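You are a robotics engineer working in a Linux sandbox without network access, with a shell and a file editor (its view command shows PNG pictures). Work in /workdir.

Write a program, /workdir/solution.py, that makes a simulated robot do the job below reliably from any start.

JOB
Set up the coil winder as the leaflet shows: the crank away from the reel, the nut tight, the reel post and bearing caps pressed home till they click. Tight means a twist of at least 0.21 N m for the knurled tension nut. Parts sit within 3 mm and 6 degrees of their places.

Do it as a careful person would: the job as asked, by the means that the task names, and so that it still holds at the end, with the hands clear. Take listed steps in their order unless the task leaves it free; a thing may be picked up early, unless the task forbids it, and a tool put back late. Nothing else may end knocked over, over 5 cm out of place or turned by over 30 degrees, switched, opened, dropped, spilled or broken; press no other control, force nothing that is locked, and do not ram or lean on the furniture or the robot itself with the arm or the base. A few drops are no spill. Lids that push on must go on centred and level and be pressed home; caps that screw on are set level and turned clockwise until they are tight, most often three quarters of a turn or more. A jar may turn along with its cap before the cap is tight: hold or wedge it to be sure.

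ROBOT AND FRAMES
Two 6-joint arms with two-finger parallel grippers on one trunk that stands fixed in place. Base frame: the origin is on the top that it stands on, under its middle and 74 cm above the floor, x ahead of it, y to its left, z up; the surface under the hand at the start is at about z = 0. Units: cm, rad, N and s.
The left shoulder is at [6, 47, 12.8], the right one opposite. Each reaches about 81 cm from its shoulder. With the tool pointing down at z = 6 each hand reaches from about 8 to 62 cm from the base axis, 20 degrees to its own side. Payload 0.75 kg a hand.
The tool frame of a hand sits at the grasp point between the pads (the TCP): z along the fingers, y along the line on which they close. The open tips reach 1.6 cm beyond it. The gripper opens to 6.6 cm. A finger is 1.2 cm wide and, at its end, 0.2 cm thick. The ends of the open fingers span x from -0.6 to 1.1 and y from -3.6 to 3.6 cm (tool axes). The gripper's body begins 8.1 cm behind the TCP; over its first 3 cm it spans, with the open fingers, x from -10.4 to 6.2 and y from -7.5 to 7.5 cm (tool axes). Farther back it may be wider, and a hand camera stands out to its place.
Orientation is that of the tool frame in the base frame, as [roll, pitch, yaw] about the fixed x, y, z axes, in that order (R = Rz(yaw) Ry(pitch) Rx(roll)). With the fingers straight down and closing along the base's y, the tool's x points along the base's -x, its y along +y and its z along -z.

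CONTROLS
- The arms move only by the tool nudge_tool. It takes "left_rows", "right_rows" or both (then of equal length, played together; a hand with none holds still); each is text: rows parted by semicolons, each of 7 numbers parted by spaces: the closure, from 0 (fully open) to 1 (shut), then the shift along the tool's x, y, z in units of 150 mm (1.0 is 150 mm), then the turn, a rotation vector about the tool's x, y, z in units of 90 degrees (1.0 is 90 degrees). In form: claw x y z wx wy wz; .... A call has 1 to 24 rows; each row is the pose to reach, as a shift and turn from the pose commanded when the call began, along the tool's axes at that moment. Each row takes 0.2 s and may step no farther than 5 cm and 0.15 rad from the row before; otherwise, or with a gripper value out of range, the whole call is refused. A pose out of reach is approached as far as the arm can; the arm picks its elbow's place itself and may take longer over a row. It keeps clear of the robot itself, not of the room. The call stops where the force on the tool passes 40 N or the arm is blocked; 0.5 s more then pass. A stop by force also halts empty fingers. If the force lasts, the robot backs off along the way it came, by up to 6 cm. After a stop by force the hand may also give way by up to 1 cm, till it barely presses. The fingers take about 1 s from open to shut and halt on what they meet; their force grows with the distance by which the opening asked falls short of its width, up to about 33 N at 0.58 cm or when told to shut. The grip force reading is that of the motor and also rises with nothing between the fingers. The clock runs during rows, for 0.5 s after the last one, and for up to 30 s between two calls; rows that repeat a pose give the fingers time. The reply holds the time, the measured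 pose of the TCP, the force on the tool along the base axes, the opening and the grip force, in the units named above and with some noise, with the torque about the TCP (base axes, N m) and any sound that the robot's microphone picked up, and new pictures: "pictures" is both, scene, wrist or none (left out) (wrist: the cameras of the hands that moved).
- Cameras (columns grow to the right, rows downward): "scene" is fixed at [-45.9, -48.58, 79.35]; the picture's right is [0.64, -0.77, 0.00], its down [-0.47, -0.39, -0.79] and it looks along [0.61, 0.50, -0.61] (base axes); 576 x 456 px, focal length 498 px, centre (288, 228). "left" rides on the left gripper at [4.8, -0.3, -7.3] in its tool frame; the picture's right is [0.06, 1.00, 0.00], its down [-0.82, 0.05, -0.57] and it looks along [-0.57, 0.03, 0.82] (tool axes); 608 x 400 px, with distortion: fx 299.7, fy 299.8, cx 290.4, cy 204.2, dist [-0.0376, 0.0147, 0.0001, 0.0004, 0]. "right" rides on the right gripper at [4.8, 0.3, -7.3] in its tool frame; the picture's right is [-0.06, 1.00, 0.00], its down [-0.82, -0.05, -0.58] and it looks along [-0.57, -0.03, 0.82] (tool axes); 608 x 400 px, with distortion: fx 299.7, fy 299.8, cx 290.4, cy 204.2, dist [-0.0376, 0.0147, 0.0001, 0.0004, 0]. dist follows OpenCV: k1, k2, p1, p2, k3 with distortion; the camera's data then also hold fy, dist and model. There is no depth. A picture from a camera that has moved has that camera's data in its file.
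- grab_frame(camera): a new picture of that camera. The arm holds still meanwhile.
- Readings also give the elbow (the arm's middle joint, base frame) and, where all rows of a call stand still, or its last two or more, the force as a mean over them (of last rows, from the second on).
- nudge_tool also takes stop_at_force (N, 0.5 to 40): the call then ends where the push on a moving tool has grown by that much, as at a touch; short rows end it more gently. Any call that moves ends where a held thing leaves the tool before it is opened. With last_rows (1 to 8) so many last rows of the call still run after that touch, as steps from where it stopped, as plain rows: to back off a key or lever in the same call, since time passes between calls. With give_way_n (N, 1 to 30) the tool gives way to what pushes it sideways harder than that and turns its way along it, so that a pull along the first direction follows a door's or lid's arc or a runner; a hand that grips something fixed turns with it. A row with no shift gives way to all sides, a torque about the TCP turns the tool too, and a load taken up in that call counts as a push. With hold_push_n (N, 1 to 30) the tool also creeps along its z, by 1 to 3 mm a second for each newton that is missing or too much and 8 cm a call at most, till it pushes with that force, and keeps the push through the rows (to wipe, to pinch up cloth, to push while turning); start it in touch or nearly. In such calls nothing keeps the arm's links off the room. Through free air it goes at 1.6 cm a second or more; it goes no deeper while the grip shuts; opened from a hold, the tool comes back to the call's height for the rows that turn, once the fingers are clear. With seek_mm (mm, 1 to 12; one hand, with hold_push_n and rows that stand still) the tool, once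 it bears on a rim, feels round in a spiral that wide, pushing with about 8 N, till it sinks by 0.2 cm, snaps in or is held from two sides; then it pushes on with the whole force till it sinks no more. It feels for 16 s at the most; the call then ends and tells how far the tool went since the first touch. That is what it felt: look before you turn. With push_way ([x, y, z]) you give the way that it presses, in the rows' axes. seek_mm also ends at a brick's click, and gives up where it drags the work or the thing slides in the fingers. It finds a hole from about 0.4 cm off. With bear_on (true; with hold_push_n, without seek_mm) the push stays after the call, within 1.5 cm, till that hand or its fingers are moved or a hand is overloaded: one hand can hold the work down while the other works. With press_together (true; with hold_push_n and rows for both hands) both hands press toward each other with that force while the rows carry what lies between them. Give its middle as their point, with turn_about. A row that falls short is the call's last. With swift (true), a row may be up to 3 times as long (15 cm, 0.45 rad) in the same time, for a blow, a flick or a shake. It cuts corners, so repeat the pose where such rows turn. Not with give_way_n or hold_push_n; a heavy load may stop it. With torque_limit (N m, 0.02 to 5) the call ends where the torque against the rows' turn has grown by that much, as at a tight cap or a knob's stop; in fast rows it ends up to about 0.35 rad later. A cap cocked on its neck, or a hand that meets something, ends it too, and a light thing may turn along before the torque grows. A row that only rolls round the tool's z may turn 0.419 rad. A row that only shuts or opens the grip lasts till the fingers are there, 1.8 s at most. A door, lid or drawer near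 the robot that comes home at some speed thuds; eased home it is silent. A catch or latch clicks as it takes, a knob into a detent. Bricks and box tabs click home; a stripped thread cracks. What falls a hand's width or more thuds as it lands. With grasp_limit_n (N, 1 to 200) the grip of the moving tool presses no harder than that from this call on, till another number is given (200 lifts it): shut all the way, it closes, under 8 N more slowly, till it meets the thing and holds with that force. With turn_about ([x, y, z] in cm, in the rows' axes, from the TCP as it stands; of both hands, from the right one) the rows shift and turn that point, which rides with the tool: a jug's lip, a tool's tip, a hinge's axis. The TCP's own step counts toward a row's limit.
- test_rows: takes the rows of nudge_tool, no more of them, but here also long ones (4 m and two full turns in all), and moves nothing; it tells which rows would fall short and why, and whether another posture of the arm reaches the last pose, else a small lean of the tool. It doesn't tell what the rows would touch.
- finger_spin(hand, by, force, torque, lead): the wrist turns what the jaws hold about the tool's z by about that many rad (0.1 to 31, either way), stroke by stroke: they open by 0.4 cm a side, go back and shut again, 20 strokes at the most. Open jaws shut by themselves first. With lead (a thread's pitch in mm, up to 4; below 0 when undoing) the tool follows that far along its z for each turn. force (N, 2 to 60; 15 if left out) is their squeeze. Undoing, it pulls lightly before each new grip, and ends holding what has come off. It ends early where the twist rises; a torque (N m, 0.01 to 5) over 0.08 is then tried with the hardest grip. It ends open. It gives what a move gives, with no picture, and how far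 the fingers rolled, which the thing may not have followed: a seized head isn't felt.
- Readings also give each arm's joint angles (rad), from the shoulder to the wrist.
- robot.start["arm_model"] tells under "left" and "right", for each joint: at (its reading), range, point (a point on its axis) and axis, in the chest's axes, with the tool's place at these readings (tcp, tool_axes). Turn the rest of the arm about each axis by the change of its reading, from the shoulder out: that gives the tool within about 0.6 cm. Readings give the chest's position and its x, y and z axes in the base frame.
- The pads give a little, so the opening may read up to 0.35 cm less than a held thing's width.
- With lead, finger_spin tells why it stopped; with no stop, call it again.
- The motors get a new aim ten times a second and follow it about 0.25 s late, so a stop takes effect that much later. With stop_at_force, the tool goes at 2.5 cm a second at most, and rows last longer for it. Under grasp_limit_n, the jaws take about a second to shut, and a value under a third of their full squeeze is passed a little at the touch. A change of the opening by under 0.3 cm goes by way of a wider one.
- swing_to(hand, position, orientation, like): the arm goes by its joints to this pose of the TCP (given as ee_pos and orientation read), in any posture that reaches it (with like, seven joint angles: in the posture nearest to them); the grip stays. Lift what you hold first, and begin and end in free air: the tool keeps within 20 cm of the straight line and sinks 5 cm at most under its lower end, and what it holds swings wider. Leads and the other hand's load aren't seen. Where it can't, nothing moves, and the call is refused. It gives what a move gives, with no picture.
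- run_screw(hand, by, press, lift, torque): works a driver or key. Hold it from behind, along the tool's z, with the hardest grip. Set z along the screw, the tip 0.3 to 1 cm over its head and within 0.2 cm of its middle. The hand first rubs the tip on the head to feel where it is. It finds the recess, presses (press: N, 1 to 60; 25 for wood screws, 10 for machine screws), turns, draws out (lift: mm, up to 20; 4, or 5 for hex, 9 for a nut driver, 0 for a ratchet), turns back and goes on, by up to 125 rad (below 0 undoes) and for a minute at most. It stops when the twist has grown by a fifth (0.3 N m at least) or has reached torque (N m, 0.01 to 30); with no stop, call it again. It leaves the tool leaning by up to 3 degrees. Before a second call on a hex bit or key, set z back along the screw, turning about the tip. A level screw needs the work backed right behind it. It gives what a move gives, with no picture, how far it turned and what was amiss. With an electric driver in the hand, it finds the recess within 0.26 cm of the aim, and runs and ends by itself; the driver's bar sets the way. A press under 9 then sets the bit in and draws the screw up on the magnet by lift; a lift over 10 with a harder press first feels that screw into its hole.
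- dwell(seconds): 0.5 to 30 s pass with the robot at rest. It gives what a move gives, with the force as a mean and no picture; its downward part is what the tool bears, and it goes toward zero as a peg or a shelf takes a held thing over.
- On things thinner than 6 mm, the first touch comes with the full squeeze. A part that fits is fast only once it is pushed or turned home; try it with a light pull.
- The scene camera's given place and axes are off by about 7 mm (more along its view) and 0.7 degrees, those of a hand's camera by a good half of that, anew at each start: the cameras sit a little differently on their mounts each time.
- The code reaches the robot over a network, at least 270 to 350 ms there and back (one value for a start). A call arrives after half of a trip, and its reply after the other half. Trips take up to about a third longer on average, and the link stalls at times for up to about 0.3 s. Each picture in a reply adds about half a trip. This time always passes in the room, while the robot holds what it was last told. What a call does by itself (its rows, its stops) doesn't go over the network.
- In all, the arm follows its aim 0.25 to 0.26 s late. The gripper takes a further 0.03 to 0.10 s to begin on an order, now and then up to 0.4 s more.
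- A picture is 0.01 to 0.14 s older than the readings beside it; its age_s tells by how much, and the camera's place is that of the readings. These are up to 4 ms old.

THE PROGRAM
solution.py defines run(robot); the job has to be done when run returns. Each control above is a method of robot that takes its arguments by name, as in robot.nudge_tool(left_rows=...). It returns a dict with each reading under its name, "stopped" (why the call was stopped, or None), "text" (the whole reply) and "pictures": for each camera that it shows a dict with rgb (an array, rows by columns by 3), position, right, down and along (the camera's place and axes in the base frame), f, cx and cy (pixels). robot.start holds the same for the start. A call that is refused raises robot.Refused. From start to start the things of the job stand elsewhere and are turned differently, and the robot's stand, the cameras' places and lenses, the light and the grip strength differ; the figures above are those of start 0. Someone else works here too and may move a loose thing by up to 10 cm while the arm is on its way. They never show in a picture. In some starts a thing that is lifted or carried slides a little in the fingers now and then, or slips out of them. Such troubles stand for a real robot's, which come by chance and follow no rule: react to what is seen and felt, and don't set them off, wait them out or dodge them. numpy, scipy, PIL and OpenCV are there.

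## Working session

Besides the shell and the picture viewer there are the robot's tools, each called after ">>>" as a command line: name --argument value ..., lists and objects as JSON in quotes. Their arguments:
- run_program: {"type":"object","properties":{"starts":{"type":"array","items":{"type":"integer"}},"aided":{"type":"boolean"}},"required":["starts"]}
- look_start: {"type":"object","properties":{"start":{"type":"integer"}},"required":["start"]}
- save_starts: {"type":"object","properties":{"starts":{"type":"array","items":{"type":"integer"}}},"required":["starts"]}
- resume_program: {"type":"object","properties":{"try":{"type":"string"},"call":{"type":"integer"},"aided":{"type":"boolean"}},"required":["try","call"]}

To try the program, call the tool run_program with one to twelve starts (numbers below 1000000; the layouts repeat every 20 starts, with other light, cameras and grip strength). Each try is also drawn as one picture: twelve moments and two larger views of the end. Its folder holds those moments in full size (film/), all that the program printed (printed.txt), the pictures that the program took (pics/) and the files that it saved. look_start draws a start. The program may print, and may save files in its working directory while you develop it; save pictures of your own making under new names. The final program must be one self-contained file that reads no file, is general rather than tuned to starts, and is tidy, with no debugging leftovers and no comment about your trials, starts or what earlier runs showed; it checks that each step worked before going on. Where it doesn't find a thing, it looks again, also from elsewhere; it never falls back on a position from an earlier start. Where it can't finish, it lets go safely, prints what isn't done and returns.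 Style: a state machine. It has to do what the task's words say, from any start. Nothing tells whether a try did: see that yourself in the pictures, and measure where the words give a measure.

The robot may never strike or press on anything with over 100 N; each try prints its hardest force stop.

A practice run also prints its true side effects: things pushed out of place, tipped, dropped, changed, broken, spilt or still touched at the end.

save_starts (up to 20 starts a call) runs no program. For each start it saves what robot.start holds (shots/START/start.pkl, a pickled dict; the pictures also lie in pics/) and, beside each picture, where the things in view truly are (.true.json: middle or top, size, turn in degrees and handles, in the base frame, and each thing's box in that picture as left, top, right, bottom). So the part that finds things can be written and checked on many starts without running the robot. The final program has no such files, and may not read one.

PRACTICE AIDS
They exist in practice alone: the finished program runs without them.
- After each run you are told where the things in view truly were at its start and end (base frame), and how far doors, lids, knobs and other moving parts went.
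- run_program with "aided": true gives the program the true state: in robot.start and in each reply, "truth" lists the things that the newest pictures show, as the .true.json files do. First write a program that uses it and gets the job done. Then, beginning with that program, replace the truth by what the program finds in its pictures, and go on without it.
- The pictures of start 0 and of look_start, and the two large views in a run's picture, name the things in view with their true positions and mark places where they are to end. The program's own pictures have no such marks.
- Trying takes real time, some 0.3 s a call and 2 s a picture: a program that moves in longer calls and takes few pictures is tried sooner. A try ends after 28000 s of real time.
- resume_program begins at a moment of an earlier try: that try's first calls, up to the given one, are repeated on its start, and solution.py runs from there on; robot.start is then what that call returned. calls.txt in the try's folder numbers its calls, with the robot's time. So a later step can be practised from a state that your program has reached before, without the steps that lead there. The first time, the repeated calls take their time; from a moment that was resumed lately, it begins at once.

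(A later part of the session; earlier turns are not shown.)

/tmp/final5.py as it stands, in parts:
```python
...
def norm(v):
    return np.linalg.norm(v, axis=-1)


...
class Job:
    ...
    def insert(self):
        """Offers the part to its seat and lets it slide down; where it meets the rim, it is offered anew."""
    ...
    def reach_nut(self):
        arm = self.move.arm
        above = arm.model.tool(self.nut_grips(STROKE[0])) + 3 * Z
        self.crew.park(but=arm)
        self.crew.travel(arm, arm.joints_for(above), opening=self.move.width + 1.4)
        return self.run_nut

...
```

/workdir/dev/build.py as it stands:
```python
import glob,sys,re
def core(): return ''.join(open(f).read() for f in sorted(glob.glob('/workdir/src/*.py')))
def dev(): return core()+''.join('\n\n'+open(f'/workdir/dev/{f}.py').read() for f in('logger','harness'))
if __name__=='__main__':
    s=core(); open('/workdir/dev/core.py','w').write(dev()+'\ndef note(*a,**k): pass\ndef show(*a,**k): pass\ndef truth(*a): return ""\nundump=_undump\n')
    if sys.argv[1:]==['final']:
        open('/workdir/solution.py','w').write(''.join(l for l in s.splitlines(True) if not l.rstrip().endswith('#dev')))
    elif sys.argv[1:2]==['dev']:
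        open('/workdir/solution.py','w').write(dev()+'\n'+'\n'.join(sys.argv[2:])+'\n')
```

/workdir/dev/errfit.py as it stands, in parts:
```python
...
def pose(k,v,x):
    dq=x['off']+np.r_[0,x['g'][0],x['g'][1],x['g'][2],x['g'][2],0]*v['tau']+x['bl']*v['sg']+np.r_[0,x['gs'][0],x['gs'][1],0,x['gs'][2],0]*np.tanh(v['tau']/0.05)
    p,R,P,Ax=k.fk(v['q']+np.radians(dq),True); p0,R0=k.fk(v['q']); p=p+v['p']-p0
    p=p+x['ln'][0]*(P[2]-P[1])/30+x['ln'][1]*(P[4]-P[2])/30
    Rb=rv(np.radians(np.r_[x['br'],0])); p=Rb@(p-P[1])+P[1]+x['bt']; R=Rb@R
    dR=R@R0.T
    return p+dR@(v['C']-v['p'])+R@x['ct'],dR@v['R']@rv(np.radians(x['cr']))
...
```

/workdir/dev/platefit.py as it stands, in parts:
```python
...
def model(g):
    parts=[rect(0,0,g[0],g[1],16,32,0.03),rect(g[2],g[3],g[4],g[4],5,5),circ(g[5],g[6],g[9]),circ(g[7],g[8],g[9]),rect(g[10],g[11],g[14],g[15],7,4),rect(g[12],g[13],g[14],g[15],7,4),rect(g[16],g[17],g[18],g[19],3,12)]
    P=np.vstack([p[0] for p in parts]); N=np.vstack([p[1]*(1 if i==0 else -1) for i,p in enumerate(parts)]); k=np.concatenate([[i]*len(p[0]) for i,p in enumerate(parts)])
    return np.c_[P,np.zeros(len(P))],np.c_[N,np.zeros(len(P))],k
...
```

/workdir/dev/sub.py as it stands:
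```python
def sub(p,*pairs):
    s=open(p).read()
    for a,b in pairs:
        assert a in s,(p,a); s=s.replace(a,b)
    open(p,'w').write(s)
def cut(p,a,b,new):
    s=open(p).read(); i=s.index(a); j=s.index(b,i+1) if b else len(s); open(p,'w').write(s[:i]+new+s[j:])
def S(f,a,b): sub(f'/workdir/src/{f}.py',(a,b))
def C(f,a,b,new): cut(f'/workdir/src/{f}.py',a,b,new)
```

```bash
cd /workdir; cat src/h_plan.py; cat src/j_crew.py
```

```text
# ---------------------------------------------------------------------------------- planning a move

LEANS = np.add.outer([0, 90, 180, 270], [0, 10, -10, 20, -20, 35, -35, 40, -40, 45]).ravel() * DEG
# Roomy, tight and shallow grips: the spare opening, how far the hand stays back, and the cost.
GRIPS = [(1.6, 0, 0), (0.7, 0, 0.7), (0.6, 0.45, 1.5)]
EASY_MOVE, EXTRA_MOVE = 3.0, 2.5
LIFT = 4.0
SIGHT = rot(-25 * DEG * Y) @ Z


@dataclass
class Move:
    """Takes a part from `source` to `target`, with the tool at `hold` in the part's frame."""
    part: Part
    arm: Arm
    source: Pose
    hold: Pose
    width: float
    opening: float
    cost: float
    target: Pose = None
    to_seat: bool = False


def cheapest(moves):
    return min(filter(None, moves), key=lambda move: move.cost, default=None)


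def workable(tools, slant=5.5 * DEG):
    """Which tool poses point down enough and close along a level line."""
    return (tools.R[..., 2, 2] < -math.cos(57 * DEG)) & (abs(tools.R[..., 2, 1]) < slant)


def hand_costs(bench, arm, tools, opening, lift, skip=()):
    """How awkward each tool pose is, counting the way up from it; infinite where it is impossible."""
    spheres = hand_spheres(opening)
    low, high = arm.model.joints_for(tools), arm.model.joints_for(tools + lift * Z)
    low[np.isnan(high)] = high[np.isnan(low)] = np.nan
    gap = np.minimum(bench.clearance(arm, low, spheres, skip), bench.clearance(arm, high, spheres, skip))
    stretch = norm(tools.p + lift * Z - HAND_LENGTH * tools.R[..., 2] - arm.model.shoulder)
    roll = np.maximum(abs(low[:, 5]), abs(high[:, 5]))
    bend = np.minimum(low[:, 4], high[:, 4])
    cost = 4 * np.exp(-gap / 0.3) - 0.2 * gap + 0.2 * np.maximum(stretch - 55, 0)
    cost += 0.8 * np.maximum(stretch - 57, 0)
    cost += 0.05 * roll + 2 * np.maximum(0.6 - bend, 0) + np.maximum(abs(low[:, 3]) - 1, 0) + arm.dislike(tools)
    possible = (gap > 0) & (stretch < WRIST_REACH - 0.9) & (roll < 2.85) & (abs(low[:, 3]) < 1.7)
    return np.where(possible & (bend > 0.3 - bench.leeway / 4), cost, np.inf)


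def lean_costs(tools):
    return 1.5 * np.arccos(np.clip(-tools.R[..., 2, 2], -1, 1)) + 8 * abs(tools.R[..., 2, 1])


def holds(kind, pose, leeway):
    """Ways to pinch a part: the poses that it may be taken to have, the tool's pose for each, and the width."""
    poses = pose @ kind.turnings
    if kind.reversible and abs(pose.R[2, 2]) < 0.99:
        poses = Pose.stack([*poses, *(poses @ Pose(kind.solid.height * Z, rot(math.pi * X)))])
    floor = pose(kind.solid.corners)[:, 2].min()
    slant = ((25 if kind.turns == 2 else 5.5) + 40 * leeway) * DEG
    pinches = [pinch for pinch in kind.pinches if leeway or pinch[1] is not Z]
    for (height, direction, width), lean in itertools.product(pinches, LEANS):
        axes = turn_onto(Y, direction) @ rot(lean * Y) @ TOOL_DOWN
        hold, spheres = Pose(height * Z - axes @ PAD, axes), hand_spheres(width)
        sources, body = poses[workable(poses @ hold, slant)], spheres[:, 3] > 1
        if len(sources.p) and (kind.solid.distance(hold(spheres[body, :3])) > spheres[body, 3] + 0.5).all():
            tools = sources @ hold
            lowest = placed(tools, spheres[:12])[..., 2].min(-1, keepdims=True)
            yield sources, tools + np.maximum(floor + 0.13 - lowest, 0) * Z, width


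def pickups(bench, arms, part, pose, skip=()):
    """The best way to take a part from a pose for each arm, pinch and lean, cheapest first."""
    moves = []
    for (sources, tools, width), arm in itertools.product(holds(part.kind, pose, bench.leeway), arms):
        options, backward = [], unit(tools.R[..., 2] * [1, 1, 0.01]) * [-1, -1, 0]
        for spare, back, penalty in GRIPS:
            opening, hands = min(width + spare, FULL_OPENING), tools + back * backward
            costs = penalty + lean_costs(hands) + hand_costs(bench, arm, hands, opening, LIFT, [part, *skip])
            k = costs.argmin()
            if costs[k] < np.inf:
                options.append(Move(part, arm, sources[k], sources[k].inv() @ hands[k], width, opening, costs[k]))
        moves += filter(None, [cheapest(options)])
    return sorted(moves, key=lambda move: move.cost)


def deliver(bench, moves, places, lift):
    """The cheapest of the pickups completed by one of the places, or None."""
    best = None
    for move in moves:
        if best and move.cost - 0.6 > best.cost:
            break
        targets = places[workable(places @ move.hold)]
        tools = targets @ move.hold
        askew = abs(np.cross(unit((tools.p - move.arm.model.shoulder) * [1, 1, 0]), tools.R[..., 1])[:, 2])
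        costs = move.cost + 0.4 * askew + lean_costs(tools) + hand_costs(
            bench, move.arm, tools, min(move.width + 0.9, FULL_OPENING), lift, [move.part])
        if costs.min(initial=np.inf) < (best.cost if best else np.inf):
            best = replace(move, cost=costs.min(), target=targets[costs.argmin()])
    return best


def free_spots(bench, part, up):
    """Level places between the arms, well apart and best first, with room for a part to rest."""
    radius = norm(part.kind.resting(up, (0, 0, 0))(part.kind.solid.corners)[:, :2]).max()
    spots = bench.floor(floor_grid(((8, -30), (41, 31)), 1.5).reshape(-1, 3))
    rims = bench.floor(spots[:, None] + circle(radius + 1.5, count=12))
    holes = bench.pose([(*hole, 0) for hole in (POST_SOCKET, *PIN_HOLES, *UPRIGHT_SOCKETS)])
    room = np.minimum(bench.clutter.distance(spots), norm(spots[:, None] - holes).min(1) - 0.5)
    for piece, pose in bench.obstacles([part]):
        room = np.where(spots[:, 2] < pose(piece.corners)[:, 2].max() - 0.2,
                        np.minimum(room, piece.distance(pose.inv()(spots + 0.4 * Z))), room)
    good = (room > radius + 1.5) & (rims[..., 2] == spots[:, 2:]).all(1)
    order = np.argsort(0.25 * norm(spots[:, :2] - [19, 0]) - np.minimum(room - radius, 4))
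    chosen = []
    for spot in spots[order[good[order]]]:
        if all(norm(spot - other) > 7 for other in chosen):
            chosen.append(spot)
    return chosen[:7]


def set_downs(bench, moves, part, ways=None):
    """Moves that put a part on a free spot, in so many of its ways to rest, upright first."""
    turnings = even_turns(36 if part.kind.turns > 2 else 2)
    for up in part.kind.ups[:ways] if moves else ():
        for spot in free_spots(bench, part, up):
            for yaws in np.arange(0, 360, 20).reshape(1 if up is Z else 6, -1) * DEG:
                places = Pose.stack([part.kind.resting(up, spot, yaw) for yaw in yaws])[:, None] @ turnings
                move = deliver(bench, moves, places, LIFT)
                if move:
                    yield move


def put_aside(bench, arms, part):
    """The move that takes a part out of another's way, or None."""
    move = cheapest(itertools.islice(set_downs(bench, pickups(bench, arms, part, part.pose), part), 4))
    return move and replace(move, cost=50)


def plan(bench, arms, part, step):
    """The next move toward a step's seat: straight there, to a free spot first, or a neighbour out of the way."""
    seat, lift = bench.pose @ step.seat @ part.kind.turnings, step.depth + 2
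    others = sorted(set(bench.loose()) - {part}, key=lambda other: norm(other.middle - part.middle))
    from_seat = [part.kind.solid.distance((seat[0].inv() @ other.pose)(other.kind.solid.inner)).min()
                 for other in others]
    if min(from_seat, default=np.inf) < 0.5:
        return put_aside(bench, arms, others[np.argmin(from_seat)])
    moves = pickups(bench, arms, part, part.pose)
    best = deliver(bench, moves, seat, lift)
    best = best and replace(best, to_seat=True)
    roundabout = []
    for count, first in enumerate(set_downs(bench, moves, part)):
        if best and best.cost < EASY_MOVE + 0.8 * count:
            break
        second = deliver(bench, pickups(bench, arms, part, first.target), seat, lift)
        roundabout.append(first)
        best = cheapest([best, second and replace(first, cost=first.cost + EXTRA_MOVE + second.cost)])
    if roundabout and not best and min(from_seat, default=np.inf) < 3:
        best = put_aside(bench, arms, others[np.argmin(from_seat)])
    for first in sorted(roundabout, key=lambda move: move.cost + 5 * move.target.tilt):
        better_ways = 2 if first.target.tilt > 135 * DEG else 1
        if not best and next(set_downs(bench, pickups(bench, arms, part, first.target), part, better_ways), None):
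            best = replace(first, cost=30)
    for other in others[:3]:
        if not best and len(pickups(bench, arms, part, part.pose, [other])) > len(moves):
            best = put_aside(bench, arms, other)
    return best


def viewpoints(bench, arms, point, distance, slant, count, attainable):
    """An arm, and tool poses from which its camera sees a point from different sides."""
    sides = np.arange(0, 360, 15) * DEG
    axes = rot(sides[:, None] * Z) @ TOOL_DOWN @ rot((25 * DEG - slant) * Y)
    options = []
    for arm in arms:
        tools = Pose(point - axes @ (arm.model.mount.p + distance * SIGHT), axes)
        costs, chosen, total = hand_costs(bench, arm, tools, FULL_OPENING, 1), [], 0
        while len(chosen) < count and costs.min() < 1.5 + len(chosen):
            k = costs.argmin()
            if attainable(arm, tools[k]):
                chosen.append(k)
                total += costs[k] - 10
                apart = abs(wrap(sides - sides[k]))
                costs = costs + np.where(apart < 0.6, np.inf, np.maximum(1.5 - apart, 0))
            costs[k] = np.inf
        chosen.sort(key=lambda k: arm.joints_for(tools[k])[5])
        options.append((total, arm, [tools[k] for k in chosen]))
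    return min(options, key=lambda option: option[0])[1:]


# ------------------------------------------------------------------- going about and looking around

# Places of the left hand for its survey, mirrored for the right: distance and azimuth from the
# shoulder, and the hand's turn from that azimuth (degrees).
SURVEY = [(28, -10, 60), (22, -30, 120), (34, -40, 90), (34, -50, 60), (40, -50, 35), (28, -30, 20),
          (34, -60, 10), (28, -60, -30), (34, -60, -60), (34, -60, -90), (28, -40, -120), (24, -10, -120)]
# Attitudes in which it calibrates on the plate: turn, pitch and roll (degrees), and the camera's height.
CALIBRATION = [(-130, 0, 0, 19), (-80, -15, 12, 24), (-40, 0, -15, 19), (0, -20, 0, 25),
               (-15, 0, 0, 18), (30, 0, 15, 20), (80, -15, -12, 24), (130, 0, 0, 19)]
PLAIN, DOUBTFUL, ABSENT = 0.68, 0.45, 0.25


def around(point, reach):
    return point[:2] - reach, point[:2] + reach


class Crew:
    """Both arms, taking turns at the bench."""

    def __init__(self, robot):
        self.arms = [Arm(robot, "right"), Arm(robot, "left")]
        self.bench, self.overview = Bench(self.arms), []

    def travel(self, arm, q, **options):
        spheres, skip = hand_spheres(max(arm.opening, options.get("opening", 0))), []
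        if arm.load:
            load, skip = part_spheres(arm.load.kind.solid), [arm.load]
            spheres = np.vstack([spheres, np.c_[arm.held(load[:, :3]), load[:, 3]]])
        for stops in ([arm.goal, q], [arm.goal, arm.joints_for(arm.parking), q]):
            legs = [route(self.bench, arm, *ends, spheres, skip) for ends in itertools.pairwise(stops)]
            if all(legs):
                arm.bias = np.zeros(6)
                return arm.follow(np.vstack(legs), **options)
        raise Setback(f"the {arm.name} arm has no clear way")

    def park(self, but=None):
        for arm in self.arms:
            if arm is not but and norm(arm.tool.p - arm.parking.p) > 4:
                self.travel(arm, arm.joints_for(arm.parking))

    def attainable(self, arm, tool, opening=FULL_OPENING, drop=0.0):
        """Whether a hand can get over a pose and come down on it; near its shoulder the robot is asked, too."""
        parking, last = arm.joints_for(arm.parking), arm.joints_for(Pose.stack([tool + drop * Z, tool]))
        way = route(self.bench, arm, parking, last[0], hand_spheres(opening))
        allowed = bool(way)
        if way and norm((tool.p - arm.model.shoulder)[:2]) < 26:
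            self.park()
            if arm.opening_asked != opening:
                arm.grip(opening)
            allowed = arm.allows(np.vstack([way, last]))
            note("asked", arm.name, allowed, tool.p, norm((tool.p - arm.model.shoulder)[:2]), tool.R[:, 2], tool.R[:, 1], opening, arm.opening)  #dev
        if not allowed:
            arm.shunned.append((tool, REFUSED))
        return allowed

    def view_from(self, arm, pose, **options):
        self.park(but=arm)
        self.travel(arm, arm.joints_for(pose), rest=2, picture=True, **options)
        return arm.look()

    def survey(self, arm, turn=0.0):
        """Views of an arm's half of the bench."""
        views = []
        for distance, azimuth, yaw in np.array(SURVEY) * [1, arm.side * DEG, arm.side * DEG]:
            place = arm.model.shoulder * [1, 1, 0] + rot(azimuth * Z) @ [distance, 0, 24]
            views.append(self.view_from(arm, Pose(place, rot((azimuth + yaw + turn) * Z) @ TOOL_DOWN),
                                        opening=FULL_OPENING))
        return views

    def plate_views(self, arm, middle):
        """Views of the plate with every joint of the wrist in many positions."""
        views = []
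        for yaw, pitch, roll, height in np.array(CALIBRATION) * [arm.side * DEG, DEG, arm.side * DEG, 1]:
            for aside in range(6, 20):
                point = middle + arm.side * aside * Y
                way = point - arm.model.shoulder
                axes = rot((math.atan2(way[1], way[0]) + yaw) * Z) @ rot(-pitch * Y) @ rot(roll * X) @ TOOL_DOWN
                sight = axes @ [-0.3, 0, 0.95]
                pose = Pose(point + sight * height / sight[2] - axes @ arm.model.mount.p, axes)
                if not np.isnan(arm.model.joints_for(Pose.stack([pose, pose + 1.5 * unit(way * [1, 1, 0])]))).any():
                    views.append(self.view_from(arm, pose, opening=FULL_OPENING))
                    break
        return views

    def plate_sightings(self, views, poses):
        fits = [(view, fit_shape(PLATE, pose, [view], FREE, (20, 12, 6, 3, 2)))
                for view, pose in zip(views, poses) if pose]
        fits.sort(key=lambda pair: -pair[1].support)
        return [sighting(view, self.bench, fit) for view, fit in fits if fit.support > 0.7]

    def locate_plate(self, arm, views, near):
        """Calibrates an arm on the plate, which lies roughly at `near`, either way round; gives its sightings."""
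        seen = max((self.plate_sightings(views, [search_plate([view], guess) for view in views])
                    for guess in near @ even_turns(2)), key=len)
        if len(seen) > 2:
            found = arm.model.tool(seen[0].q) @ arm.model.mount @ seen[0].pose
            self.bench.pose = level_pose(*found.p[:2], PLATE_TOP, found.yaw)
            calibrate([arm], seen)
            for view in views:
                view.update()
            seen = self.plate_sightings(views, itertools.repeat(self.bench.pose))
        if len(seen) < 5:
            arm.model.errors *= 0
            raise Setback(f"the {arm.name} camera saw too little of the base plate")
        return seen

    def learn_wood(self, views):
        """Takes each camera's colour of the bench top as its reference."""
        points = self.bench.floor(floor_grid(((5, -50), (42, 50)), 1))
        points = points[points[..., 2] == 0]
        for arm in self.arms:
            seen = [sample(view.image, view.project(points))[view.shows(points)] for view in views if view.arm is arm]
            arm.wood = np.median(tones(np.vstack(seen)), 0)

    def views_round(self, point, distance, slant, count):
        arm, tools = viewpoints(self.bench, self.arms, point, distance, slant, count, self.attainable)
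        return [self.view_from(arm, tool, opening=FULL_OPENING) for tool in tools]

    def view_before(self, arm, part, tool, opening):
        """A steep view of a part, with the hand turned much as in the pose `tool` and drawn back from it."""
        sight = tool.R @ SIGHT
        steeper = rot(max(math.acos(-sight[2]) - 33 * DEG, 0) * unit(np.cross(Z, sight))) @ tool.R
        tools = Pose.stack([Pose(part.middle - axes @ (arm.model.mount.p + distance * SIGHT), axes)
                            for axes in (steeper, tool.R) for distance in (12, 13.5, 15, 17, 19, 22)])
        q = arm.model.joints_for(tools) + 0 * arm.model.joints_for(tools + Z)
        clear = (self.bench.clearance(arm, q, hand_spheres(FULL_OPENING)) > 0.8) & (arm.dislike(tools) < REFUSED / 2)
        clear &= placed(tools, hand_spheres(FULL_OPENING)[:12])[..., 2].min(-1) > part.corners[:, 2].max() + 1
        for k in np.flatnonzero(clear):
            if self.attainable(arm, tools[k]):
                return self.view_from(arm, tools[k], opening=FULL_OPENING)
        return self.view_from(arm, tool + LIFT * Z, opening=opening)

    def forget_gone(self, views):
        """Takes the loose parts off the record that the views should show and do not."""
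        for part in self.bench.loose():
            near = [view for view in views_of(self.bench, part, views, share=0.8)
                    if norm(view.pose.p - part.middle) < 30]
            if near and best_fit(self.bench, part, near, 0.4)[0] < ABSENT:
                note("gone", part.kind.name, part.middle)  #dev
                self.bench.parts.remove(part)

    def look_for_parts(self, views, area, likely=()):
        self.forget_gone(views)
        if views and self.bench.missing():
            find_parts(self.bench, views, area, [(MANDREL, self.bench.pose @ IN_CRADLE), *likely])
            if any(self.bench.clutter.distance(part.corners).min() < 1 for part in self.bench.loose()):
                self.bench.clutter.carve(self.bench, self.overview)

    def examine(self, part):
        """Finds a part afresh from nearby; what cannot be found again was no part."""
        views = self.views_round(part.middle, 13 + part.kind.solid.radius, 30 * DEG, 3)
        if len(views) > 1:
            self.bench.parts.remove(part)
            known = list(self.bench.parts)
            self.look_for_parts(views, around(part.middle, 5 + part.kind.solid.radius))
            for found in set(self.bench.parts) - set(known):
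                found.examined = True
                note("examined", part.kind.name, part.likeness, found.kind.name, found.likeness, found.middle)  #dev
            if not any(overlap(part, other) for other in self.bench.parts):
                self.bench.phantoms.append(part)
            for view in views: show("examine", view, (part.kind.solid, part.pose))  #dev
        part.examined = True

    def find_foot(self, post):
        """Finds how the square foot under the post's flange is turned; tells whether that worked."""
        views = self.views_round(post.pose(0.8 * Z), 14, (56 if post.on_end else 30) * DEG, 3)
        if not views:
            return False
        post.pose = best_fit(self.bench, post, views, 0.5)[1].pose
        hidden, inward = self.bench.hider(post), post.pose.inv()

        def not_foot(points, view):
            return hidden(points, view) | (inward(points)[:, 2] > 1.4)

        fits = [fit_shape(POST.solid, post.pose @ level_pose(0, 0, 0, yaw * DEG), views,
                          [0.03, 0.03, 0.03, 0.001, 0.001, 0.2], (4, 2, 2), not_foot, post.pose.R)
                for yaw in range(0, 90, 10)]
        best = max(fits, key=lambda fit: fit.support)
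        note("foot", [round(f.support, 2) for f in fits], [round(wrap(f.pose.yaw / DEG, 90), 1) for f in fits], best.count)  #dev
        for view in views: show("foot", view, (POST.solid, best.pose))  #dev
        post.pose = best.pose
        return best.support > DOUBTFUL
```

```bash
cd /workdir; cat src/e_model.py src/f_arm.py
```

```text
# ------------------------------------------------------------------- kinematics and calibration

HAND_LENGTH = 20.0
ARM_LENGTH = 60.6
WRIST_REACH = 59.6


def pose_of(reply, hand):
    return Pose(reply[hand + "_ee_pos"], Rotation.from_euler("xyz", reply[hand + "_orientation"]).as_matrix())


class ArmModel:
    """An arm's kinematics as its motors read them, and the errors that give the true pose.

    errors: joint offsets (6), then a shift and turn each of the arm's foot (6) and its tool (6).
    """
    ERROR_SIGMA = np.r_[np.array([1.0, 0.7, 0.7, 3, 2, 2]) * DEG, [0.1] * 3, [0.2 * DEG] * 3,
                        [0.1] * 3, [0.3 * DEG] * 3]

    def __init__(self, start, hand):
        given = start["arm_model"][hand]
        self.joints = [k for k, axis in enumerate(given["axis"]) if any(axis)]
        chest = Pose(start["chest position"], Rotation.from_matrix(np.transpose(start["chest axes"])).as_matrix())
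        self.home = np.array(given["at"])[self.joints]
        self.limits = np.array(given["range"])[self.joints]
        self.points = chest(given["point"])[self.joints]
        self.axes = unit(np.array(given["axis"])[self.joints] @ chest.R.T)
        self.tcp = chest @ Pose(given["tcp"], Rotation.from_matrix(np.transpose(given["tool_axes"])).as_matrix())
        self.shoulder = self.points[1]
        self.signs = np.array([1, 1, 1, 1, 1, 1] if hand == "left" else [-1, 1, 1, -1, 1, -1])
        self.errors = np.zeros(len(self.ERROR_SIGMA))
        picture = start["pictures"][hand]
        axes = Rotation.from_matrix(np.transpose([picture[k] for k in ("right", "down", "along")])).as_matrix()
        self.mount = pose_of(start, hand).inv() @ Pose(picture["position"], axes)

    def chain(self, q):
        """The tool's pose as read at joint angles q, and the joints' points and axes."""
        turns = rot(self.axes * (q - self.home)[..., None])
        link = Pose(np.zeros(q.shape[:-1] + (3,)), np.broadcast_to(np.eye(3), q.shape[:-1] + (3, 3)))
        points, axes = [], []
        for k in range(6):
            points.append(link.p + link.R @ self.points[k])
            axes.append(link.R @ self.axes[k])
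            link = link @ Pose(self.points[k] - turns[..., k, :, :] @ self.points[k], turns[..., k, :, :])
        return link @ self.tcp, np.stack(points, -2), np.stack(axes, -2)

    def tool(self, q, errors=None):
        """The true pose of the fingers at joint angles q."""
        errors = self.errors if errors is None else errors
        foot = Pose(self.shoulder).moved(errors[..., 6:12]) @ Pose(-self.shoulder)
        return foot @ self.chain(q + errors[..., :6])[0] @ Pose().moved(errors[..., 12:18])

    def solve(self, pose, q):
        """The joint angles near q at which the tool is read at `pose`."""
        q = np.broadcast_to(q, pose.p.shape[:-1] + (6,))
        for _ in range(25):
            now, points, axes = self.chain(q)
            miss = pose.minus(now)
            if abs(miss).max() < 1e-5:
                break
            slope = np.concatenate([np.cross(axes, now.p[..., None, :] - points), 20 * axes], -1)
            normal = slope @ np.swapaxes(slope, -1, -2) + 1e-3 * np.eye(6)
            step = np.linalg.solve(normal, slope @ (miss * [1, 1, 1, 20, 20, 20])[..., None])[..., 0]
            q = q + step / np.maximum(1, 2.5 * abs(step[..., :5]).max(-1, keepdims=True))
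        return q

    def joints_for(self, pose):
        """Joint angles that truly bring the fingers to `pose`; NaN where there are none."""
        foot = Pose(self.shoulder).moved(self.errors[6:12]) @ Pose(-self.shoulder)
        pose = foot.inv() @ pose @ Pose().moved(self.errors[12:18]).inv()
        wrist = pose.p - HAND_LENGTH * pose.R[..., 2] - self.shoulder
        near = (norm(wrist) < WRIST_REACH) & (norm(wrist[..., :2]) > 8)
        wrist, pose = wrist[near], pose[near]
        azimuth = np.arctan2(wrist[:, 1], wrist[:, 0])
        bend = np.arccos(norm(wrist) / ARM_LENGTH)
        shoulder, elbow = np.arccos(unit(wrist)[:, 2]) - bend - 0.2, 2 * bend + 0.2
        hand = rot(-(shoulder + elbow)[:, None] * Y) @ rot(-azimuth[:, None] * Z) @ pose.R
        seed = np.c_[-azimuth, shoulder, elbow, -np.arctan2(hand[:, 1, 2], hand[:, 0, 2]),
                     np.arccos(np.clip(hand[:, 2, 2], -1, 1)), -np.arctan2(hand[:, 2, 1], -hand[:, 2, 0])]
        q = np.full(near.shape + (6,), np.nan)
        if near.any():
            q[near] = wrap(self.solve(pose, seed * self.signs) - self.errors[:6])
        within = ((q > self.limits[:, 0] + 0.05) & (q < self.limits[:, 1] - 0.05)).all(-1)
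        within &= (q[..., 4] > 0.12) & (abs(q[..., 3]) < 2)
        return np.where(within[..., None], q, np.nan)


def find_mount(arm, views):
    """Places a hand's camera relative to its fingers, which alone stay sharp in the mean picture."""
    mean = View(arm, np.mean([view.image for view in views], 0, np.float32).round(), views[0].q, FULL_OPENING)
    mean.pose, mean.free = arm.model.mount, np.full(arm.lens.shape, 255, np.uint8)
    outlines = [finger_outline(side, np.mean([view.opening for view in views])) for side in (-1, 1)]
    fingers = Outline([line[k:k + 2] for line in outlines for k in (0, 2, 3)], 0.13)
    shifts = itertools.product(np.linspace(-1.8, 1.8, 11), np.linspace(-1.8, 1.8, 11), np.linspace(-1.8, 1.8, 5))
    fits = [fit_shape(fingers, Pose(), [mean], [0.8] * 3 + [0.3 * DEG] * 3, (12, 5, 2),
                      start=Pose(mean.pose.R @ shift)) for shift in shifts]
    best = max(fits, key=lambda fit: fit.support)
    if best.support < 0.93:
        raise Setback(f"the {arm.name} camera does not show its fingers")
    arm.model.mount = best.pose.inv() @ arm.model.mount
    for view in views:
        view.update()


@dataclass
class Sighting:
    """A thing's pose in a camera's frame; `weight` whitens a miss given in that frame."""
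    arm: object
    q: np.ndarray
    thing: object
    pose: Pose
    weight: np.ndarray


def sighting(view, thing, fit, floor=0.02):
    both = np.kron(np.eye(2), view.pose.R)
    spread = np.linalg.inv(both.T @ fit.information @ both + 1e-3 * np.eye(6))
    spread += np.diag([floor] * 3 + [floor / 20] * 3) ** 2
    return Sighting(view.arm, view.q, thing, view.pose.inv() @ fit.pose, np.linalg.cholesky(np.linalg.inv(spread)).T)


def calibrate(arms, sightings):
    """Adjusts both arms' errors, and the level poses of the things sighted, to all sightings."""
    things = list({id(seen.thing): seen.thing for seen in sightings}.values())
    size, delta = len(ArmModel.ERROR_SIGMA), 1e-5
    column = {id(thing): len(arms) * size + 3 * k for k, thing in enumerate(things)}
    level = np.eye(6)[[0, 1, 5]]
    stiffness = np.r_[np.tile(ArmModel.ERROR_SIGMA, len(arms)), np.tile([5, 5, 0.3], len(things))] ** -2.0
    for scale in (300, 30, 10, 4, 4, 4):
        normal = np.diag(stiffness)
        pull = -stiffness * np.concatenate([arm.model.errors for arm in arms] + [np.zeros(3 * len(things))])
        for index, arm in enumerate(arms):
            own = [seen for seen in sightings if seen.arm is arm]
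            if not own:
                continue
            q, measured = np.array([seen.q for seen in own]), Pose.stack([seen.pose for seen in own])
            places = Pose.stack([seen.thing.pose for seen in own])
            errors = arm.model.errors + np.vstack([np.zeros(size), delta * np.eye(size)])[:, None]
            cameras = (arm.model.tool(q, errors) @ arm.model.mount).inv()
            misses = np.concatenate([(cameras @ places).minus(measured),
                                     (cameras[0] @ places.moved(delta * level[:, None])).minus(measured)])
            misses = apply(np.array([seen.weight for seen in own]), misses)
            for k, seen in enumerate(own):
                columns = np.r_[index * size + np.arange(size), column[id(seen.thing)] + np.arange(3)]
                slope = (misses[1:, k] - misses[0, k]) / delta
                trust = 1 / (1 + (norm(misses[0, k]) / scale) ** 2)
                normal[np.ix_(columns, columns)] += trust * slope @ slope.T
                pull[columns] -= trust * slope @ misses[0, k]
        step = np.linalg.solve(normal, pull)
        for index, arm in enumerate(arms):
            arm.model.errors = arm.model.errors + step[index * size:(index + 1) * size]
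        for thing in things:
            thing.pose = thing.pose.moved(step[column[id(thing)]:][:3] @ level)


# ---------------------------------------------------------------------------------- moving an arm

PAD = np.array([0.38, 0.0, 1.0])
EMPTY = 0.7
TRIED, REFUSED = 1.0, 5.0


class Arm:
    """Moves one hand by true poses, making up for the sag and the friction of its joints."""
    ROW_SHIFT, ROW_TURN, ROWS = 4.6, 0.14, 24
    STIFFNESS = np.array([4300, 26500, 22700, 7800, 3700, 1040])

    def __init__(self, robot, name):
        self.robot, self.name, self.side = robot, name, 1 if name == "left" else -1
        self.model = ArmModel(robot.start, name)
        self.lens = Lens(robot.start["pictures"][name])
        self.opening_asked, self.bias, self.clicks = FULL_OPENING, np.zeros(6), 0
        self.wood, self.aim_known = None, False
        self.load = self.gripped = self.held = None
        self.shunned = []
        self.parking = Pose([30, 42 * self.side, 24], TOOL_DOWN)
        self.read(robot.start)
        self.goal, self.aim = self.q, pose_of(robot.start, name)

    def read(self, reply):
        self.reply = reply
        angles = np.array(reply[self.name + "_joint angles"])[self.model.joints]
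        self.q = self.model.solve(pose_of(reply, self.name), angles)
        self.opening = reply[self.name + "_width"]
        heard = reply.get("heard") or ""
        self.clicks += heard.count("snap") + heard.count("click") - heard.count("pop")

    @property
    def tool(self):
        return self.model.tool(self.q)

    @property
    def twist_felt(self):
        """The torque (N m) against a clockwise turn of the wrist."""
        return -pose_of(self.reply, self.name).R[:, 2] @ self.reply[self.name + "_moment"]

    def joints_for(self, pose):
        q = self.model.joints_for(pose)
        if np.isnan(q).any():
            raise Setback(f"a pose is out of the {self.name} arm's reach")
        return q

    def lead(self, q, travel):
        """How far the motors must be aimed beyond joint angles q to get there by `travel`."""
        reach = norm(self.model.chain(q)[1][..., 4, :2] - self.model.shoulder[:2])[..., None]
        sag = np.array([0, 6.3, -7.3, 0, 0, 0]) - reach * [0, 0.55, 0, 0, 0, 0]
        friction = np.array([1.3, 1.5, 6.0, 2.5, 2.6, 1.7]) + reach * [0, 0.18, 0, 0, 0, 0]
        return (sag + friction * np.clip(travel / 0.003, -1, 1)) / 1000 + self.bias

    def dislike(self, tools):
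        """The cost of tool poses for being like those that have been tried or refused."""
        return sum(weight * np.exp(-norm(tools.minus(pose) / np.repeat([0.35, 17 * DEG], 3)) ** 2)
                   for pose, weight in self.shunned)

    def rows_for(self, steps):
        """The argument that tells the robot to make these steps from the motors' aim."""
        closure = float(np.clip(1 - self.opening_asked / FULL_OPENING, 0, 1))
        rows = steps / np.repeat([15, math.pi / 2], 3)
        return {self.name + "_rows": ";".join(" ".join(f"{v:.6f}" for v in (closure, *row)) for row in rows)}

    def allows(self, path):
        """Asks the robot whether it would go through rows of joint angles."""
        path = path[::-(len(path) // self.ROWS + 1)][::-1]
        aims = self.model.chain(path + self.lead(path, np.diff(path, axis=0, prepend=[self.q])))[0]
        steps = (self.aim.inv() @ aims).minus(Pose())
        for before, turn in itertools.pairwise(steps[:, 3:]):
            if norm(turn - before) > math.pi:
                turn -= 2 * math.pi * unit(turn)
        return "fall short" not in self.robot.test_rows(**self.rows_for(steps))["text"]

    def send(self, aims, picture=False, **options):
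        """Leads the motors' aim through these poses, in as many rows and calls as it takes."""
        rows, turn = [], self.ROW_TURN * (3 if options.get("swift") else 1)
        for before, after in zip([self.aim] + aims, aims):
            step = after.minus(before)
            count = int(max(norm(step[:3]) / self.ROW_SHIFT, norm(step[3:]) / turn)) + 1
            rows += [before.moved(step * (k + 1) / count) for k in range(count)]
        while rows:
            batch, rows = Pose.stack(rows[:self.ROWS]), rows[self.ROWS:]
            pictures = "wrist" if picture and not rows else "none"
            steps = (self.aim.inv() @ batch).minus(Pose())
            self.read(self.robot.nudge_tool(pictures=pictures, **self.rows_for(steps), **options))
            self.aim = batch[-1]
            if self.reply["stopped"] or "out of reach" in self.reply["text"]:
                self.shunned.append((self.model.tool(self.goal), REFUSED))
                self.goal, self.aim, self.aim_known = self.q, pose_of(self.reply, self.name), False
                raise Setback(f"the {self.name} arm stopped: {self.reply['stopped'] or 'out of reach'}")

    def follow(self, path, opening=None, rest=0, **options):
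        """Goes through rows of joint angles and then stands still for `rest` rows."""
        path = np.atleast_2d(path)
        self.opening_asked = self.opening_asked if opening is None else opening
        aims = self.model.chain(path + self.lead(path, np.diff(path, axis=0, prepend=[self.q])))[0]
        self.goal = path[-1]
        self.send([aims[k] for k in range(len(path))] + [aims[-1]] * rest, **options)

    def rows_between(self, start, end, shift=3.5):
        poses = self.model.chain(np.linspace(start, end, 13))[0]
        steps = poses[1:].minus(poses[:-1])
        count = int(12 * max(norm(steps[:, :3]).max() / shift, norm(steps[:, 3:]).max() / 0.125)) + 1
        return np.linspace(start, end, count + 1)[1:]

    def line(self, pose, step=2.0, **options):
        """Goes straight to a pose, `step` cm a row."""
        start = self.model.tool(self.goal)
        way = pose.minus(start)
        count = int(max(norm(way[:3]) / step, norm(way[3:]) / 0.1)) + 1
        self.follow(self.joints_for(start.moved(np.linspace(0, way, count + 1)[1:])), **options)

    def give(self):
        """How far each joint's aim must be led for the fingers to press down with one newton."""
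        tool, points, axes = self.model.chain(self.q + self.model.errors[:6])
        return -np.cross(axes, tool(PAD) - points)[:, 2] / self.STIFFNESS

    def press(self, force, **options):
        """Presses down where the hand is, free of side forces."""
        self.follow(self.q + np.outer([0.5, 1, 1], force * self.give()), **options)

    def wiggle(self, force, size):
        """Presses down while the hand makes a small circle and turns to and fro, which frees a part that binds."""
        steps = np.zeros((17, 6))
        steps[:8, :3] = circle(size, count=8)
        steps[8:, 5] = 0.35 * size * np.sin(np.linspace(0, 2 * math.pi, 9))
        poses = (self.tool @ Pose(PAD)).moved(steps) @ Pose(-PAD)
        self.follow(self.joints_for(poses) + force * self.give())
        self.press(force)

    def twist(self, torque, most):
        """Turns the fingers clockwise, by `most` or till they meet this torque (N m); gives the torque felt twice."""
        felt, followed, turn, pads = [0.0, self.twist_felt], 0.0, 0.0, self.model.tool(self.goal) @ Pose(PAD)
        while sorted(felt)[-2] < torque and turn < most:
            turn += np.clip(100 * (1.1 * torque - felt[-1]) / self.STIFFNESS[5] + 0.7 * followed, 0.002, 0.05)
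            before = self.q[5]
            self.follow(self.joints_for(pads @ Pose(R=rot(turn * Z)) @ Pose(-PAD)), rest=2)
            followed = self.side * (before - self.q[5])
            felt.append(self.twist_felt)
            note(" twist", followed * 1000, (self.q[5] - self.goal[5]) * 1000, self.twist_felt, self.opening)  #dev
        return sorted(felt)[-2]

    def rise(self, height):
        """Goes straight up by a height, or as far as the arm reaches."""
        poses = self.model.tool(self.goal).moved(np.linspace(0, height, 21)[:, None] * np.eye(6)[2])
        reached = np.cumprod(~np.isnan(self.model.joints_for(poses)[:, 0])).sum()
        if reached:
            self.line(poses[reached - 1], step=1.0)

    def settle(self, pose, heights=(0.9, 0.55, 0.25, 0)):
        """Comes down on a pose in short steps, each making up for the error of the one before."""
        for height in heights:
            self.line(pose + height * Z)
            self.learn()

    def gets_to(self, pose, tolerance, **options):
        """Comes down on a pose, correcting itself unless something holds it up; tells whether it got there."""
        for _ in range(3):
            self.learn()
            self.line(pose, **options)
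            error = self.tool.p - pose.p
            if norm(error) < tolerance or error[2] > 0.7 * tolerance:
                break
        return norm(error) < tolerance

    def sink(self, pose, force, free_below=0.0):
        """Lowers the hand toward a pose, and beyond, till it bears on something; gives the height left."""
        force = max(force, 0.3 / (self.give() ** 2 @ self.STIFFNESS))
        height, stalls = self.tool.p[2] - pose.p[2], 0
        while stalls < 2 and height > -0.8:
            if stalls:
                self.follow(self.joints_for(pose + (height - 0.08) * Z) + force * self.give())
            else:
                self.line(pose + (height - (0.85 if 1 < height < free_below else 0.3)) * Z, step=0.4)
            height, before = self.tool.p[2] - pose.p[2], height
            stalls = stalls + 1 if before - height < 0.08 else 0
        return height

    def learn(self):
        """Takes part of the error left by a move in free air into the next ones."""
        self.bias = np.clip(self.bias + 0.5 * (self.goal - self.q), -0.04, 0.04)

    def grip(self, opening, **options):
        """Moves the fingers alone."""
        self.opening_asked = opening
        self.send([self.aim] * 2, **options)

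    def grips(self, width):
        return -0.45 < self.opening - width < 0.15

    def swing(self, q):
        """Goes to joint angles by an absolute order, after which the motors' aim is known again."""
        self.goal, self.bias, self.aim_known = q, np.zeros(6), True
        self.aim = self.model.chain(q + self.lead(q, 0 * q))[0]
        like = np.zeros(7)
        like[self.model.joints] = q
        self.read(self.robot.swing_to(hand=self.name, position=self.aim.p.tolist(), like=like.tolist(),
                                      orientation=Rotation.from_matrix(self.aim.R).as_euler("xyz").tolist()))

    def look(self):
        if self.name not in (self.reply.get("pictures") or {}):
            self.send([self.aim], picture=True)
        return View(self, self.reply["pictures"].pop(self.name)["rgb"], self.q, self.opening)
```

```bash
cd /workdir; cat > /tmp/e1.py <<'EOF'
import sys; sys.path.insert(0,'dev')
from sub import *
S('k_job', '''    def reach_nut(self):
        arm = self.move.arm
''', '''    def reach_nut(self):
        """Brings the nearer hand over the nut, whichever hand set it on the post."""
        arm = self.move.arm = min(self.arms, key=lambda arm: norm(self.move.part.pose.p - arm.model.shoulder))
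''')
EOF
python3 /tmp/e1.py; python3 dev/build.py final; python3 dev/lint.py; diff solution.py /tmp/final5.py; cp solution.py /tmp/final6.py; cp -r src /tmp/src_bak9; grep -n "^NUT = \|^NUT_" -A3 src/d2_parts.py
```

```text
unused def run 2089
unused local edges _eye 334
attrs never read set()
undefined set()
1982,1983c1982
<         """Brings the nearer hand over the nut, whichever hand set it on the post."""
<         arm = self.move.arm = min(self.arms, key=lambda arm: norm(self.move.part.pose.p - arm.model.shoulder))
---
>         arm = self.move.arm
53:NUT = Kind("knurled tension nut", 1, "brass",
54-           Solid(turned((0.98, 0), (0.98, 0.4)), turned((1.48, 0.4), (1.48, 1.36), (1.44, 1.4)), bore=0.475),
55-           [(0.9, X, 3.0)], (Z, X, -Z))
56-UPRIGHT = Kind("winder upright", 2, "metal",
--
107:NUT_TRAVEL, NUT_PITCH = 0.75, 0.125
108-LEAFLET = [*(Step(PIN, Pose([*hole, -1.6]), 1.6) for hole in PIN_HOLES),
109-           *(Step(ROLLER, Pose([*hole, 0]), 3.0) for hole in PIN_HOLES),
110-           Step(POST, Pose([*POST_SOCKET, -1.5]), 1.5, True),
```

>>> run_program --starts '[276]'

```text
start 276: the program ran to its end; ended at 1221 s after 687 calls; force stops 0; side effects: none; picture: runs/046_start276/film.png
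truly, at the start (base frame, cm): winder upright middle [13.3, 19.9, 3.9], turned 60.0 degrees; winder upright middle [42.6, 37.7, 3.9], turned -136.0 degrees; crank mandrel middle [33.1, -29.1, 3.0], turned -90.0 degrees; cork brake disc middle [21.9, 16.9, 0.4], turned 2.0 degrees; copper wire reel middle [17.6, 30.5, 2.0], turned -71.0 degrees; blue collar middle [27.6, 43.4, 0.6], turned -13.0 degrees; guide pin middle [20.4, 47.6, 2.3], turned 96.0 degrees; guide roller middle [21.8, -40.2, 1.0], turned 128.0 degrees; guide pin middle [36.6, -12.3, 2.3], turned -82.0 degrees; guide roller middle [43.8, -36.0, 1.0], turned 23.0 degrees; bearing cap middle [7.2, -26.0, 0.9], turned -35.0 degrees; bearing cap middle [39.3, -6.2, 0.9], turned -81.0 degrees; reel post middle [20.0, 38.2, 4.7], turned -179.0 degrees; knurled tension nut middle [38.5, -0.4, 0.7], turned 8.0 degrees; adjustable spanner middle [54.5, -44.0, 0.8], turned -98.0 degrees; copper elbow middle [52.5, -60.0, 1.3], turned -50.0 degrees
truly, at the end (base frame, cm): winder upright middle [23.6, -12.4, 4.7], turned -90.0 degrees; winder upright middle [23.6, -1.0, 4.7], turned -90.0 degrees; crank mandrel middle [23.6, -8.2, 7.7], turned -90.0 degrees; cork brake disc middle [28.8, 8.6, 3.2], turned -78.0 degrees; copper wire reel middle [28.8, 8.6, 5.6], turned -167.0 degrees; blue collar middle [28.8, 8.6, 8.2], turned -150.0 degrees; guide pin middle [31.4, 1.6, 3.1], turned 151.0 degrees; guide roller middle [31.4, -5.4, 3.4], turned -66.0 degrees; guide roller middle [31.4, 1.5, 3.4], turned -25.0 degrees; bearing cap middle [23.6, -1.0, 8.7], turned -90.0 degrees; bearing cap middle [23.6, -12.4, 8.7], turned -90.0 degrees; knurled tension nut middle [28.8, 8.6, 9.5], turned 27.0 degrees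; g clamp middle [52.5, 40.0, 1.3], turned 82.0 degrees; adjustable spanner middle [54.5, -44.0, 0.8], turned -98.0 degrees; copper elbow middle [52.5, -60.0, 1.3], turned -50.0 degrees; yellow bead pack middle [54.5, 56.5, 1.8], turned 5.0 degrees
The coil winder is set up.
```

```bash
uptime
```

```text
 09:00:27 up 20:12,  0 users,  load average: 0.06, 0.08, 0.35
```

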